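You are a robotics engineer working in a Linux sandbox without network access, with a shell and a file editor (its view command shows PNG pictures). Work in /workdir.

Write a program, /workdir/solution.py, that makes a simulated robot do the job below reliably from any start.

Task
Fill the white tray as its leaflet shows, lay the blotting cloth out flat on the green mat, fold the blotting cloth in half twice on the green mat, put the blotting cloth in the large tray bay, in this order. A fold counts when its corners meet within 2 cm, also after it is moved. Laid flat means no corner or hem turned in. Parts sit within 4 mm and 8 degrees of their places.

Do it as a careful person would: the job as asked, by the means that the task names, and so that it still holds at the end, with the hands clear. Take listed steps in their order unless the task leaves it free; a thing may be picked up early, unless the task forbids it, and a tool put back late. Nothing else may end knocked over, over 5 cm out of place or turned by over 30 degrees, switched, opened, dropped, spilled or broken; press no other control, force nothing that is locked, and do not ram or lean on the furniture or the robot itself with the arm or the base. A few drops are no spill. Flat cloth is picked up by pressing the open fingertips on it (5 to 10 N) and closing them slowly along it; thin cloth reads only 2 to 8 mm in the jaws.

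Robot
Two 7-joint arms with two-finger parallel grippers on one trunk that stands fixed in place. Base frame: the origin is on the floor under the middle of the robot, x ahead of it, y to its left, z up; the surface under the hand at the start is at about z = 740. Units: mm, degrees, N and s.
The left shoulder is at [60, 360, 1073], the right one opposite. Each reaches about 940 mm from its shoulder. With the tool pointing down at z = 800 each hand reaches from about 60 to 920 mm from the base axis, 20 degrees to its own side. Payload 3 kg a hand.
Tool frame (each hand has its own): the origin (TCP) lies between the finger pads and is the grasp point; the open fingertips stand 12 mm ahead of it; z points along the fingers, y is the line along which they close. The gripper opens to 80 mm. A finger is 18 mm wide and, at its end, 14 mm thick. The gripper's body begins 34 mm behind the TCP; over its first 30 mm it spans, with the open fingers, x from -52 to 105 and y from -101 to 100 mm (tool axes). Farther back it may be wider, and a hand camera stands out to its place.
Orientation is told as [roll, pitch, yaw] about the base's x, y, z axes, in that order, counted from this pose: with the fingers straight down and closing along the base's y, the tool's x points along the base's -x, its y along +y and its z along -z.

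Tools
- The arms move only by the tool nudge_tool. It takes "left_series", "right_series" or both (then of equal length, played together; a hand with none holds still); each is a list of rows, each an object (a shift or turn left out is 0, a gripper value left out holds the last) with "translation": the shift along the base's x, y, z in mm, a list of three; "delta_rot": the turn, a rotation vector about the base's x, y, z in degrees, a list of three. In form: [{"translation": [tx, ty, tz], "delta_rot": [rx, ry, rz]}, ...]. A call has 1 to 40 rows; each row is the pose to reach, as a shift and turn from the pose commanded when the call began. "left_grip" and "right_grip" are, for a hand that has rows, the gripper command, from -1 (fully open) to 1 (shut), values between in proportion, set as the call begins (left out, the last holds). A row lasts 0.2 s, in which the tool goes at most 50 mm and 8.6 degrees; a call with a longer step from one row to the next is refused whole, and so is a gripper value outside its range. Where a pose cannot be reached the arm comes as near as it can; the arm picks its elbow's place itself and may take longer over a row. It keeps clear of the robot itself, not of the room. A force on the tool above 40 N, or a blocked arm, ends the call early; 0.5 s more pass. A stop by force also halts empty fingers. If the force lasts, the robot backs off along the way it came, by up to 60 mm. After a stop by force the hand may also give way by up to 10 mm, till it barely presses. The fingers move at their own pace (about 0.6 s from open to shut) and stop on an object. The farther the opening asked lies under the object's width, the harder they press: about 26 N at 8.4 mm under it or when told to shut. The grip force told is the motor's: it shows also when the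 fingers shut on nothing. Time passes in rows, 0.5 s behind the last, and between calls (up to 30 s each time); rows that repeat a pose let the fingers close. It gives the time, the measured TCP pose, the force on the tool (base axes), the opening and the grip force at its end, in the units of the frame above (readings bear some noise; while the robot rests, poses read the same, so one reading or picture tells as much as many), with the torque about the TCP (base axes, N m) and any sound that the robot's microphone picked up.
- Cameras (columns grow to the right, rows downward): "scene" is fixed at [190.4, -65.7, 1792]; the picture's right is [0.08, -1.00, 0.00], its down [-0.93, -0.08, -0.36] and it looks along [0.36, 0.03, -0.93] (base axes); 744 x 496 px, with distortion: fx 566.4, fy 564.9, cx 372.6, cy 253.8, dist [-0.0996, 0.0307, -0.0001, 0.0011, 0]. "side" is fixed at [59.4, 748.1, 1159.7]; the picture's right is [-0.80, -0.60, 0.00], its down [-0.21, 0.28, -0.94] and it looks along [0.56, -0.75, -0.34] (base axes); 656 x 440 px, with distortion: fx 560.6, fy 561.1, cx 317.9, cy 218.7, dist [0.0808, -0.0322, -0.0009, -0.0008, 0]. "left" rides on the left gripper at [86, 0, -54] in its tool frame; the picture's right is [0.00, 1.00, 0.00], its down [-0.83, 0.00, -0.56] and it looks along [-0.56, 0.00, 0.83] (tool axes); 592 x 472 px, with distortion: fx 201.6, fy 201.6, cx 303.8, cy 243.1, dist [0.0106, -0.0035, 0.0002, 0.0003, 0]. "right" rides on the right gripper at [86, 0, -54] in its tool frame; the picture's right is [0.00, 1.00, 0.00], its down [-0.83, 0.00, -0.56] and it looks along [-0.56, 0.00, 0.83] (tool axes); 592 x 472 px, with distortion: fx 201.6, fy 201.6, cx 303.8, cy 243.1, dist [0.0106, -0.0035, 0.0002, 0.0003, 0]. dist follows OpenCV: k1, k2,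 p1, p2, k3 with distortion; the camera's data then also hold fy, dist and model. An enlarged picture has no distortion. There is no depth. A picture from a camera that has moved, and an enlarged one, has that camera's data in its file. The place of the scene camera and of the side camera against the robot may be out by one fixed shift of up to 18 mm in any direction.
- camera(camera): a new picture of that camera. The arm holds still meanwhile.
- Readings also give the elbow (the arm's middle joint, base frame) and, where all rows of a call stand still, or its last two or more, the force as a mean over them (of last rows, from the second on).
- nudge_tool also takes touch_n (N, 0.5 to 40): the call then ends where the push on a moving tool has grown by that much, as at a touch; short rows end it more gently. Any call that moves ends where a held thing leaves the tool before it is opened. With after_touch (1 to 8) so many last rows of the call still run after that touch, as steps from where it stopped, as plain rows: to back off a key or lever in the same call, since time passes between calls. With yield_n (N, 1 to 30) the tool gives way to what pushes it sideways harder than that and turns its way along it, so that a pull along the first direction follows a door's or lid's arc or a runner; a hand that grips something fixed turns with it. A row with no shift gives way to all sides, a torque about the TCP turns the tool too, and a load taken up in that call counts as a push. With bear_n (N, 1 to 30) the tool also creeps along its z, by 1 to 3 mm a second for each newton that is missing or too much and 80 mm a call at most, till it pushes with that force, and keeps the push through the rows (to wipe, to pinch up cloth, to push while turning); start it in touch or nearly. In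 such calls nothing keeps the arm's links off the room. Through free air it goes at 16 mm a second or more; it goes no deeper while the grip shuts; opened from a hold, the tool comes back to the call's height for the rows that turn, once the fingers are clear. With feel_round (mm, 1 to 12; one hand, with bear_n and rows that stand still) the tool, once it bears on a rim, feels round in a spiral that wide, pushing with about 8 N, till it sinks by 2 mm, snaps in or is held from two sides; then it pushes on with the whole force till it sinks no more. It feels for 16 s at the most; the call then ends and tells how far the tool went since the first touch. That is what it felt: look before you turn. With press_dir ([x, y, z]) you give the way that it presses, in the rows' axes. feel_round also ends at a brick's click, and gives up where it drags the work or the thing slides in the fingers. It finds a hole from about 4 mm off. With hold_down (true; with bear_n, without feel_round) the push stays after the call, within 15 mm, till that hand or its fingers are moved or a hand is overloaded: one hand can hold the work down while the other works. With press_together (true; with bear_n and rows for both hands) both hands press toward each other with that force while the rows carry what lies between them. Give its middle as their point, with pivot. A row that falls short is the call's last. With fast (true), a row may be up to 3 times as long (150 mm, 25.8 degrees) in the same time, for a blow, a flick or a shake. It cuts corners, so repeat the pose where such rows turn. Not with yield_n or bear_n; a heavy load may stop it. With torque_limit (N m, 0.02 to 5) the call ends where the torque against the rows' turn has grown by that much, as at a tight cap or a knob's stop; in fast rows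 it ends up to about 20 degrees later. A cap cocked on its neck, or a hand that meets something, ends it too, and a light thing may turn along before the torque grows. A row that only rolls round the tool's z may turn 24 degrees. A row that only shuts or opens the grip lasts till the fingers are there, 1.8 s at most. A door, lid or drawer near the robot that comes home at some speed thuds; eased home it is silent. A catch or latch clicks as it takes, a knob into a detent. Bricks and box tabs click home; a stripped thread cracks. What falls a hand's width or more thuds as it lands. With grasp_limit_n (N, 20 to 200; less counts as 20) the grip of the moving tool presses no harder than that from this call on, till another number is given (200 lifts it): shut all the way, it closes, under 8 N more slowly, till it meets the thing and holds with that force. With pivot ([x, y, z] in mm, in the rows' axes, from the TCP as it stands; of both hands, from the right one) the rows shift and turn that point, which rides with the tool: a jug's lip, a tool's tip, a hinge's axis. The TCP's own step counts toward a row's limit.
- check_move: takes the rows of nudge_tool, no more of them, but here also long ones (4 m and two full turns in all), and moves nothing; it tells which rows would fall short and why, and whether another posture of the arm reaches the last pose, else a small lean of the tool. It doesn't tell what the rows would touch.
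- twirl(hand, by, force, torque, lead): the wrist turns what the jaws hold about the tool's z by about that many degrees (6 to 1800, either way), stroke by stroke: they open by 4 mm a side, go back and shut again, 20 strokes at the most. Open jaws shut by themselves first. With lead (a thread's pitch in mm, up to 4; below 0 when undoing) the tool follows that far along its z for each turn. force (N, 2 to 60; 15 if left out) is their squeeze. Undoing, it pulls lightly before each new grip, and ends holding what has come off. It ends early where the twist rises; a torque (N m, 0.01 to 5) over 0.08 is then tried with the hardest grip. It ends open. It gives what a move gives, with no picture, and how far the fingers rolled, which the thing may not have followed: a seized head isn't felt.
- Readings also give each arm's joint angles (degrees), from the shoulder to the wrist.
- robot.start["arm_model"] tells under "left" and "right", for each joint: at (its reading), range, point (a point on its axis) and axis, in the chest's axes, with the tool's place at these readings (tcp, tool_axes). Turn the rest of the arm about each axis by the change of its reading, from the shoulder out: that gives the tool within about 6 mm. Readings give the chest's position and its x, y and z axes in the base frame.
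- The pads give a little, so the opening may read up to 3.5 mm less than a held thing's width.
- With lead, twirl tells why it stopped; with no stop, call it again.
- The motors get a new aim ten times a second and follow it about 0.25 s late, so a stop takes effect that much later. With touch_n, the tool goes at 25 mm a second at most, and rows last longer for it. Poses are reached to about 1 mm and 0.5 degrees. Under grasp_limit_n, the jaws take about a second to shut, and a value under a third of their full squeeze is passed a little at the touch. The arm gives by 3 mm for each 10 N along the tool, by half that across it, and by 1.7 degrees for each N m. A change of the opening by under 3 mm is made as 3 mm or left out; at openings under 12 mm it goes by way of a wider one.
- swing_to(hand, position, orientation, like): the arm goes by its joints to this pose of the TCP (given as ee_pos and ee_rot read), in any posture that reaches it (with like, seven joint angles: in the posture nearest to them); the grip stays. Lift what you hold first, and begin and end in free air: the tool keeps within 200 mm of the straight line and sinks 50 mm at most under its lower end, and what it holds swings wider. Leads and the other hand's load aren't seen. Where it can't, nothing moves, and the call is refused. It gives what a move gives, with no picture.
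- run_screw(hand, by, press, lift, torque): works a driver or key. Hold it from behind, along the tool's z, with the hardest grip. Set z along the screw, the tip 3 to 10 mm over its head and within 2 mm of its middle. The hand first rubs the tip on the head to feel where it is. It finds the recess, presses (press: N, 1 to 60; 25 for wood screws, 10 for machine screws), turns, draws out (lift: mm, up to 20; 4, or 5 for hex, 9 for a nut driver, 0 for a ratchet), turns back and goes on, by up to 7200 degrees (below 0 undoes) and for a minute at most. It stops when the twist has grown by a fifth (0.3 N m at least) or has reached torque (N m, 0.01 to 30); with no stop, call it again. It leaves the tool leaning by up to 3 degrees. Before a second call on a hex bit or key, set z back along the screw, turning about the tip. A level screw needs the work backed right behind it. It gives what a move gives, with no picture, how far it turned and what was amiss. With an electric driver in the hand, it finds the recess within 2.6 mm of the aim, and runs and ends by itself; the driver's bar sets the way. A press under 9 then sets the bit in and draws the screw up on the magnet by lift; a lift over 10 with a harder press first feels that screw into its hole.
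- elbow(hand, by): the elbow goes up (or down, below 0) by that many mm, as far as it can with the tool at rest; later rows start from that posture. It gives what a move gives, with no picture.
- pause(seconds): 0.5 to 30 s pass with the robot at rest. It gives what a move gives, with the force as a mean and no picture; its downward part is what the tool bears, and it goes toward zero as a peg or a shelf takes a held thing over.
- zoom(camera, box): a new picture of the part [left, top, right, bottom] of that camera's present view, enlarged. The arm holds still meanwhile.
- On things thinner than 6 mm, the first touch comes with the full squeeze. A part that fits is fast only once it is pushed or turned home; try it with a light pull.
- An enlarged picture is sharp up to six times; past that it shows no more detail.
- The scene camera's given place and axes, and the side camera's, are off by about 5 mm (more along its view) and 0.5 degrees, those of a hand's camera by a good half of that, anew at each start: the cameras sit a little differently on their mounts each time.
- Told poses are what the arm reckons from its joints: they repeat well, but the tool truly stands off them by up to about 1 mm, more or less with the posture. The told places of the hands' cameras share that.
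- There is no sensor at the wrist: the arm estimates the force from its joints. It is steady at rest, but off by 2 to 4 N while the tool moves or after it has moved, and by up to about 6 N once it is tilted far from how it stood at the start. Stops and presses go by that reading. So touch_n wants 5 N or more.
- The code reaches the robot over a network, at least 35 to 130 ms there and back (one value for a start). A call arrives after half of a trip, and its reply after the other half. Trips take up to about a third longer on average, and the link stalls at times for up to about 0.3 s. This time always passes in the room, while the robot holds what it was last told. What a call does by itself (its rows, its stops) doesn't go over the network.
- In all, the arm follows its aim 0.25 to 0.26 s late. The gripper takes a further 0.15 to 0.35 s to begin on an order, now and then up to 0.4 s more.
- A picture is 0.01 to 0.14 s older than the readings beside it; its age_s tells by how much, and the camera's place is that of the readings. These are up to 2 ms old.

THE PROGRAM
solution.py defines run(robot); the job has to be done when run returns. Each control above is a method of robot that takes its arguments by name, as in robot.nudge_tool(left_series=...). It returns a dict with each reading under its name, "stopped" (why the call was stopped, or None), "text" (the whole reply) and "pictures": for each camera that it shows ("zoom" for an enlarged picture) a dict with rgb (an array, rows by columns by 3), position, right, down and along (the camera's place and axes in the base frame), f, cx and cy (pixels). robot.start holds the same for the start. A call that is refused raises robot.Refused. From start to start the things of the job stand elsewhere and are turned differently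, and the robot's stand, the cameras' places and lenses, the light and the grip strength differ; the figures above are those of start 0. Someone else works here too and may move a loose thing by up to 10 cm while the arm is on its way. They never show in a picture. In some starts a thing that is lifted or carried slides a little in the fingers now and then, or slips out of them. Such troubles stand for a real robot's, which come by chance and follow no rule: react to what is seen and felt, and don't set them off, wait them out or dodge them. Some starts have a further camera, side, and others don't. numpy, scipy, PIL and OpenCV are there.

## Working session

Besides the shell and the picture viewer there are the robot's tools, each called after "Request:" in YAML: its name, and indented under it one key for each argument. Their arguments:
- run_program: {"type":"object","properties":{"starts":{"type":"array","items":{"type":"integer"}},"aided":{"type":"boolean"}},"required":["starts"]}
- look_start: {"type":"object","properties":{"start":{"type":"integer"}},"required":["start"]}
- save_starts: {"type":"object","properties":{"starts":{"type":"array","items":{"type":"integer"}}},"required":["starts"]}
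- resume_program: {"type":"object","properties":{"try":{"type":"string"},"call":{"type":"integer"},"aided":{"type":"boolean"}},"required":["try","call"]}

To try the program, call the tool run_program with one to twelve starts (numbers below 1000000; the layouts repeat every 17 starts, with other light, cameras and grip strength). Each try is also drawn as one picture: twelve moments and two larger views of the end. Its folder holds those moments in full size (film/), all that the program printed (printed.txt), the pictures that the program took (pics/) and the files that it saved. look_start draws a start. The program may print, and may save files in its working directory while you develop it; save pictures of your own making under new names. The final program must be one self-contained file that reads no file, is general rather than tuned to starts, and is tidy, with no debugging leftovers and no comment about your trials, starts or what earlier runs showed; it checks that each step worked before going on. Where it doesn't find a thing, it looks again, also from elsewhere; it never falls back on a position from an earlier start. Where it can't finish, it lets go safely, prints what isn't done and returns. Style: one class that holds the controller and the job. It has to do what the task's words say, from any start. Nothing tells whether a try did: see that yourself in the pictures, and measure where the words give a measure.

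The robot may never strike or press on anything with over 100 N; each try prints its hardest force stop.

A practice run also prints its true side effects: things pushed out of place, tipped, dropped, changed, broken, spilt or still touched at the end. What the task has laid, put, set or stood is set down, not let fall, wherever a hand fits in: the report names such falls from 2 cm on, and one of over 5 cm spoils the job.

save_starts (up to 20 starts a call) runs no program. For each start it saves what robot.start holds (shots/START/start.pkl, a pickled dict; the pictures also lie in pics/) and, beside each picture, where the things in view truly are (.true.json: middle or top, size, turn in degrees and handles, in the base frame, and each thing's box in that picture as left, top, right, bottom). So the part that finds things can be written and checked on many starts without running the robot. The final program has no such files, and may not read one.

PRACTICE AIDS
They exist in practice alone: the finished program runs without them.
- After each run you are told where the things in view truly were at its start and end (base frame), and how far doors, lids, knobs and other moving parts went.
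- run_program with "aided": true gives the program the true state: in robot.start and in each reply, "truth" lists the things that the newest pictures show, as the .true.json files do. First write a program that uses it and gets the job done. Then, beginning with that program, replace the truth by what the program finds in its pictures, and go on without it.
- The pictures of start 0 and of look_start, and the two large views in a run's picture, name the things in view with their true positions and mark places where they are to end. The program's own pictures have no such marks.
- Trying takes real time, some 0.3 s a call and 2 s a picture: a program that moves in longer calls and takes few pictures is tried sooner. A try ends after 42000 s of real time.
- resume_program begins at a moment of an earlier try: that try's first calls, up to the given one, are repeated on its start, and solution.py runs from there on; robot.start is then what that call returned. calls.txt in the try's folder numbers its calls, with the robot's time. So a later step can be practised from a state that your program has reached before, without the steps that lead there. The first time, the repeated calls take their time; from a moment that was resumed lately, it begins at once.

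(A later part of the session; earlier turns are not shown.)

```bash
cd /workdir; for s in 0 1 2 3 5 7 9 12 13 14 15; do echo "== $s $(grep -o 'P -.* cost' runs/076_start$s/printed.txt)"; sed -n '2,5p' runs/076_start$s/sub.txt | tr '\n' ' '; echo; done
```

```text
== 0 P -38 H 22 angle 65 cost
dn 29 51,0,35|50,-3,51|51,5,50|60,4,62 op 23 72,28,59|71,15,71|74,17,68|88,27,62 rel 43 76,60,22|79,53,53|76,41,50|86,35,56 sw1 111 104,60,18|131,67,18|120,39,31|200,7,-3 
== 1 P -12 H 38 angle 53 cost
dn 22 48,3,41|42,-3,57|43,0,54|51,13,60 op 42 49,7,4|38,13,8|43,8,16|41,16,44 rel 55 36,9,1|21,58,1|21,54,8|22,59,17 sw1 77 65,11,1|68,82,29|61,68,29|60,62,40 
== 2 P -38 H 22 angle 135 cost
dn 28 50,-1,36|52,-11,47|55,0,49|62,10,59 op 25 40,-8,32|38,-19,37|44,-15,42|43,-20,54 rel 54 30,0,25|28,-15,31|46,-8,66|50,-3,75 sw1 10 101,-1,24|98,-8,25|103,-4,32|103,-7,32 
== 3 P -38 H 38 angle 45 cost
dn 22 49,0,50|48,3,59|52,-4,63|55,0,71 op 81 125,7,53|130,5,64|178,5,9|176,-1,-3 rel 46 142,-11,27|171,-6,28|178,5,9|176,-1,-3 sw1 30 203,-6,13|224,-2,-1|224,10,-2|221,5,-3 
== 5 P -12 H 22 angle 40 cost
dn 25 50,2,26|40,1,39|45,-4,38|48,-11,47 op 16 39,12,16|27,9,19|32,11,25|34,14,31 rel 89 28,5,7|21,-2,4|26,6,20|58,-10,84 sw1 23 78,11,6|70,4,1|59,0,1|61,3,6 
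== 7 P -38 H 38 angle 50 cost
dn 20 47,2,51|44,1,56|59,-1,66|59,-1,59 op 104 84,4,63|142,12,60|173,8,11|171,-1,5 rel 104 84,4,63|141,12,60|173,8,11|171,-1,5 sw1 122 84,48,29|151,32,12|189,-2,-1|187,-9,-3 
== 9 P -38 H 22 angle 136 cost
dn 20 46,-2,35|49,3,54|50,-3,47|53,-1,52 op 55 66,6,59|78,15,76|89,10,65|121,13,54 rel 70 115,-27,39|157,-11,40|171,7,17|172,2,11 sw1 50 184,-7,29|218,1,-3|213,19,-3|207,20,-3 
== 12 P -38 H 22 angle 38 cost
dn 19 46,0,36|46,5,49|49,-4,43|51,-2,54 op 89 80,28,56|87,28,67|152,17,32|162,5,32 rel 45 127,-19,25|154,11,27|155,16,29|163,7,29 sw1 20 199,-9,11|210,-6,-1|209,3,-1|210,0,-3 
== 13 P -38 H 38 angle 144 cost
dn 29 44,-3,50|49,1,65|49,-5,62|58,-7,75 op 82 111,-28,45|157,-4,26|170,5,8|171,3,-3 rel 61 129,-33,23|159,1,27|170,4,7|171,3,-3 sw1 57 181,-34,-3|212,-1,0|217,9,2|217,9,-3 
== 14 P -12 H 22 angle 44 cost
dn 24 46,0,29|35,-5,30|42,-6,36|39,8,50 op 23 46,0,2|27,-5,1|29,3,5|25,2,13 rel 22 44,-1,1|25,-4,0|28,2,5|26,4,12 sw1 34 97,-2,0|70,13,1|73,21,1|72,21,2 
== 15 P -38 H 38 angle 48 cost
dn 22 47,2,50|50,9,66|51,-3,63|54,0,71 op 29 85,30,63|96,36,77|110,41,69|113,38,67 rel 19 96,48,43|102,60,57|109,56,53|110,49,56 sw1 75 165,60,7|184,66,19|228,27,6|229,20,-3 
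```

```bash
cd /workdir && python3 - <<'E'
import cv2,numpy as np,glob,os
rows=[]
for s in (3,12,14):
    fs=sorted(glob.glob(f'runs/076_start{s}/pics/*_right.png'))[-6:]
    z=sorted(glob.glob(f'runs/076_start{s}/pics/*_zoom.png'))
    ims=[cv2.resize(cv2.imread(x),(370,295)) for x in (fs[0],fs[1],fs[2],z[-1])]
    rows.append(np.hstack(ims))
cv2.imwrite('/tmp/a.png',np.vstack(rows))
E
ls runs/076_start12/film runs/076_start12/pics | tail -30 | tr '\n' ' '
```

```text
108_scene.json 108_scene.png 110_right.json 110_right.png 147_zoom.json 147_zoom.png 148_scene.json 148_scene.png 150_right.json 150_right.png 160_right.json 160_right.png 162_zoom.json 162_zoom.png 165_right.json 165_right.png 167_right.json 167_right.png 171_right.json 171_right.png 180_right.json 180_right.png 188_right.json 188_right.png 195_right.json 195_right.png 197_zoom.json 197_zoom.png 198_scene.json 198_scene.png 
```

View /tmp/a.png

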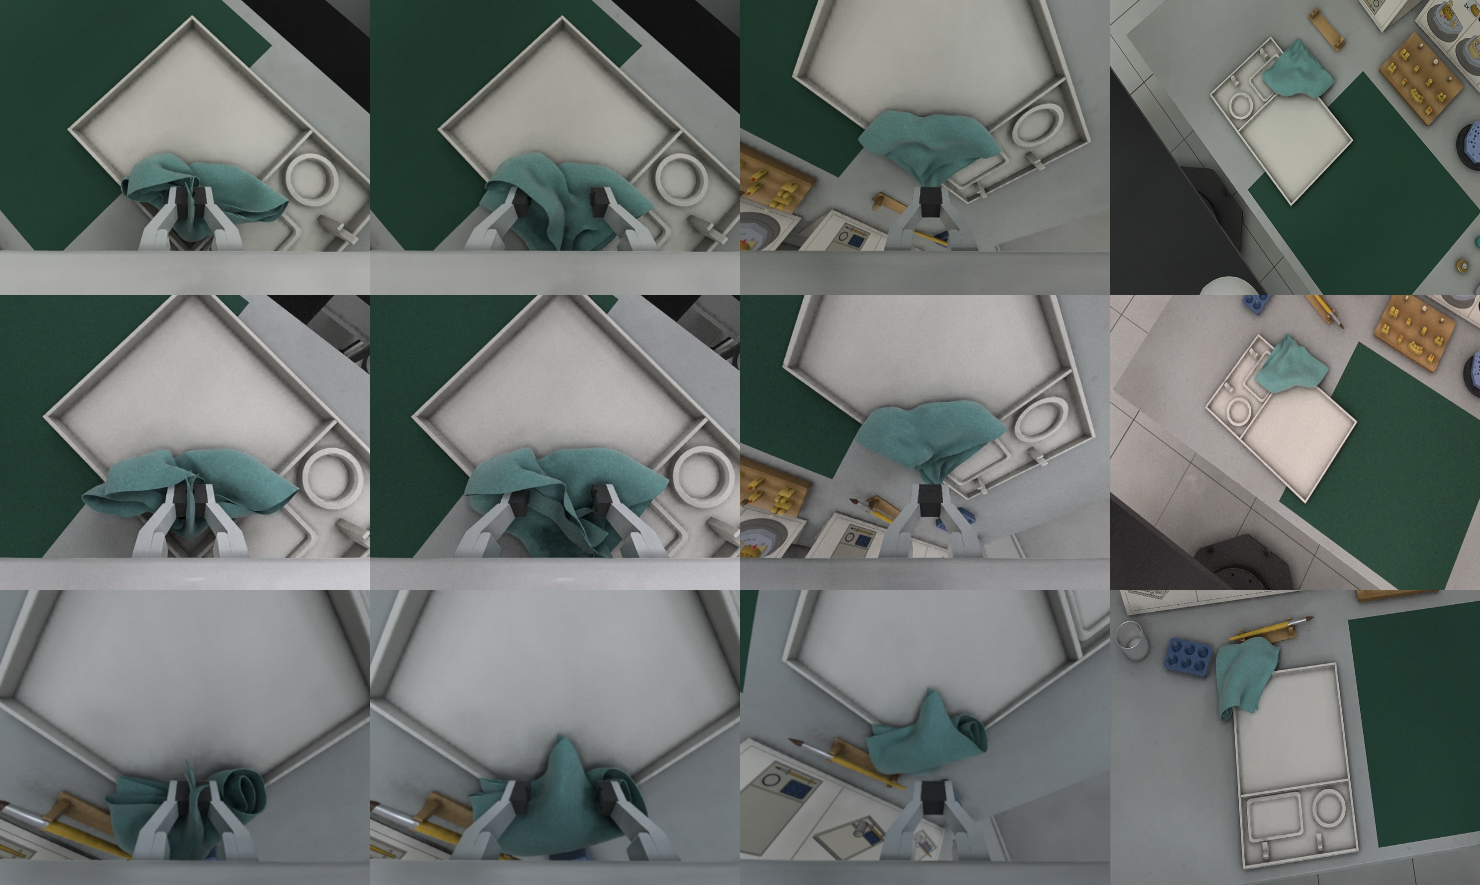

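```bash
cd /workdir; cat dev/t_v7.py; for d in runs/074_start*; do echo "== $d"; grep GAP $d/printed.txt | sed -n 1,2p | cut -c1-170; head -9 $d/sub.txt 2>/dev/null | cut -c1-110 | grep -v ' 64 \| 48 \| 32 \| 16 '; done 2>&1 | head -70
```

```text
    def sub(self,tag,inward,hand='right'):
        r=self.robot.camera(camera=hand); t={t['name']:t for t in r.get('truth',[])}.get('blotting cloth') or self.tr().get('blotting cloth')
        if t is None: return
        C=np.array(t['own_corners'],float)[self.order]
        L=(C-carry(self.pose(hand),[0,0,TIP]))@np.c_[inward,np.cross(UP,inward),UP]
        print(self.V,str(np.round(L).astype(int).tolist()).replace(' ','')[1:-1],self.width(hand),end=' ')
    def take_corner(self, hand):
        self.DEPTH,self.PITCH,self.DRAG={'a':(26,-12,30),'b':(26,-12,70),'c':(34,-12,30),'d':(20,-12,30),'e':(26,12,30)}[self.V]
        _, opposite, _, corner = self.corners(self.cloth)
        if norm(np.array(self.tr()['blotting cloth']['own_corners']).mean(0)-opposite)>40: raise Unfinished('bad')
        inward = unit(opposite - corner)
        yaw, lean = heading(-inward), inward[:2] * self.PITCH
        spot=corner + inward * self.DEPTH
        self.reach_cloth({hand: self.tips(hand, spot, yaw, 80, lean)}, 80)
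        point, rot = self.tips(hand, spot, yaw, 80, lean)
        self.press({hand: (point, rot)}, 0.8)
        for opening in (56, 32):
            self.slide({hand: (point - UP * 0.8, rot)}, 3, opening)
        self.shut_on_cloth([hand])
        way = [spot + inward * 110 * k * k + UP * (4 + (PACKET_HANG + 75) * k) for k in ease(np.arange(1, 17) / 16)]
        self.carry_cloth([{hand: self.tips(hand, point, yaw, 0, lean)} for point in way])
        self.sub('up',inward)
        return heading(inward)
    def lay_packet(self, hand, angle, middle):
        lean, way = toward(angle)[:2] * self.PITCH, toward(angle)
        touch=middle+way*95; hang=187-self.DEPTH; end=touch-way*(hang+4)
        over=self.tips(hand,at_height(touch+way*(self.DRAG+20),BENCH+PACKET_HANG+79),angle+180,0,lean)
        self.carry_cloth([{hand:p} for p in self.between(hand,self.aim[hand],over,ease(np.arange(1,15)/14))])
        self.carry_cloth([{hand: self.tips(hand, touch-way*s+UP*z, angle+180, 0, lean)} for s,z in self.laying_way(hang,self.DRAG,6)])
        self.grip([hand], 64, 4)
        self.shift([hand], UP * 45, 15)
        self.grip([hand], 0)
        pin = end + way * 30 + UP
        self.move({hand: self.pinning(hand, pin + UP * 50, -way)}, 20)
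        self.spread_jaws(hand, pin, -way, 64)
    def again(self,by):
        mid=np.mean(self.corners(self.cloth),axis=0)+by; angle=self.take_corner('right')
        self.lay_packet('right',angle,mid); self.see_cloth(self.cloth_place()); self.rep('again')
        print('   moved',(np.mean(self.corners(self.cloth),axis=0)-mid)[:2].round())
    def put_away(self):
        yaw=self.take_corner('right'); tray=self.things['tray']
        angle=min(heading(tray[1][:,0])+np.array([45,135,225,315]),key=lambda a:abs(wrap(a-yaw)))
        self.DRAG=min(self.DRAG,30); self.lay_packet('right',angle,carry(tray,[*BAY,TRAY_FLOOR]))
    def run(self):
        import traceback
        i=[0,1,2,3,5,7,9,10,12,13,14,15].index(self.number())
        Vs=['aaa','bba','cca','dda','eea','aba','bac','cac','dad','eae','ace','bcd'][i]
        try:
            self.calibrate(); self.survey('tray','leaflet','rest',*PLACES); self.see_cloth(); self.make_room(); self.see_cloth(); self.make_room=lambda:False
            for self.stage,step in enumerate((self.spread_cloth,self.fold_across,self.fold_over,self.put_away)):
                if self.stage==3:
                    self.V=Vs[0]; self.again([25,15,0]); self.V=Vs[1]; self.again([0,0,0]); self.V=Vs[2]
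                step(); self.see_cloth(carry(self.things["tray"], [*BAY, 0]) if self.stage == 3 else self.cloth_place()); self.rep(self.cloth_stage())
                if self.cloth_stage()==0 and self.stage<2: return
        except Exception as e:
            print(traceback.format_exc()[-400:] if not isinstance(e,Unfinished) else e)
== runs/074_start0
S 3 GAP 8 [[1,5,1],[-3,6,2],[-2,7,3]] [137,133,137,141] 755.0
a [35,6,-141],[70,3,-123],[80,2,-108],[92,-8,-94] 3.0 S again GAP 24 [[-1,-4,1],[-3,7,2],[-9,19,3]] [142,134,135,130] 762.0
== runs/074_start1
S 3 GAP 6 [[1,4,1],[-3,5,1],[-1,5,3]] [136,132,136,139] 756.0
b [75,-20,-118],[76,-25,-108],[80,-34,-100],[83,-37,-83] 3.0 S again GAP 25 [[-1,6,0],[-9,14,0],[-11,22,2]] [141,135,128,137] 756.0
== runs/074_start10
S 3 GAP 7 [[-1,6,0],[-5,5,1],[-3,6,2]] [135,136,138,143] 755.0
== runs/074_start12
S 3 GAP 5 [[1,0,1],[-3,1,2],[-1,2,4]] [135,135,139,141] 755.0
== runs/074_start13
S 3 GAP 7 [[2,4,1],[-3,6,1],[0,6,3]] [138,131,138,141] 755.0
e [16,24,-147],[48,10,-133],[46,12,-127],[55,11,-119] 3.6 S again GAP 22 [[-8,12,-1],[-1,-9,-1],[-5,-8,8]] [125,136,132,137] 761.0
== runs/074_start14
S 3 GAP 7 [[2,2,1],[-5,4,1],[-2,4,3]] [134,136,137,142] 755.0
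a [63,10,-128],[74,-10,-110],[77,-12,-106],[82,-16,-95] 3.8 S again GAP 26 [[-11,18,-2],[-10,16,-1],[-14,22,2]] [145,127,137,137] 762.0
== runs/074_start15
S 3 GAP 7 [[-1,4,0],[-4,6,1],[0,4,2]] [137,131,138,141] 755.0
== runs/074_start2
S 3 GAP 10 [[-1,5,0],[-6,6,2],[-3,6,7]] [134,135,138,143] 756.0
== runs/074_start3
== runs/074_start5
S 3 GAP 9 [[-1,6,0],[-1,6,1],[1,6,7]] [137,133,137,140] 755.0
e [18,4,-154],[70,-15,-132],[71,-10,-126],[78,-20,-110] 3.0 S again GAP 20 [[-18,9,0],[-6,4,2],[-8,13,5]] [128,147,130,132] 761.0
== runs/074_start7
S 3 GAP 10 [[0,2,0],[-5,4,2],[5,3,2]] [137,135,138,138] 759.0
== runs/074_start9
S 3 GAP 7 [[-1,5,0],[-4,6,1],[-1,6,2]] [138,130,136,139] 758.0
b [11,17,-148],[63,-5,-127],[68,-5,-119],[74,-9,-111] 3.4 S again GAP 25 [[-14,15,-4],[-7,18,-2],[-8,24,-2]] [139,126,141,139] 764.0
```

```bash
cd /workdir; ls; ls dev; wc -l dev/p*.py; cat dev/mk.sh
```

```text
__pycache__
dev
dev_bak_ctx12
dev_bak_ctx13
pics
runs
shots
solution.py
start0
summ.py
b0.sh
b1.sh
b2.sh
base.py
edge.py
emb.py
keys.py
kin.py
last.sh
layouts.pkl
lv.py
meas1.py
meas2.py
midv.py
midv2.py
mk.sh
mkt.sh
mont.py
off.py
offc.py
offcal.py
offp.py
offr.py
offv.py
old_p5.py
p0_head.py
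p1_shapes.py
p2_motion.py
p3_vision.py
p4_look.py
p5_cloth.py
p6_parts.py
p7_main.py
t_aid.py
t_all.py
t_butt.py
t_cal.py
t_cloth1.py
t_cloth2.py
t_cloth3.py
t_dry.py
t_emb.py
t_f2.py
t_f3.py
t_f4.py
t_fill.py
t_fold.py
t_fold2.py
t_head.py
t_head2.py
t_key.py
t_log.py
t_pack.py
t_pinch.py
t_pinch2.py
t_r1.py
t_r2.py
t_r3.py
t_rep.py
t_s1.py
t_s2.py
t_s3.py
t_tmp.py
t_v1.py
t_v2.py
t_v3.py
t_v4.py
t_v5.py
t_v6.py
t_v7.py
t_v8.py
t_v9.py
tail.py
topv.py
truth.py
   94 dev/p0_head.py
  114 dev/p1_shapes.py
  149 dev/p2_motion.py
  274 dev/p3_vision.py
  198 dev/p4_look.py
  342 dev/p5_cloth.py
  272 dev/p6_parts.py
   91 dev/p7_main.py
 1534 total
#!/bin/bash
# mk.sh [test file]: build solution.py; the test file is appended inside the class (overrides)
cd /workdir/dev
{ cat p0_head.py p1_shapes.py p3_vision.py; echo 'class Job:'; cat p2_motion.py p4_look.py p6_parts.py p5_cloth.py p7_main.py; [ -n "$1" ] && { echo '    _run, _play = run, play'; cat t_log.py t_emb.py; for f in "$@"; do cat ../$f; done; }; printf '\n\ndef run(robot):\n    Job(robot).run()\n'; } > ../solution.py
cd ..; python3 -m py_compile solution.py && wc -l solution.py
```

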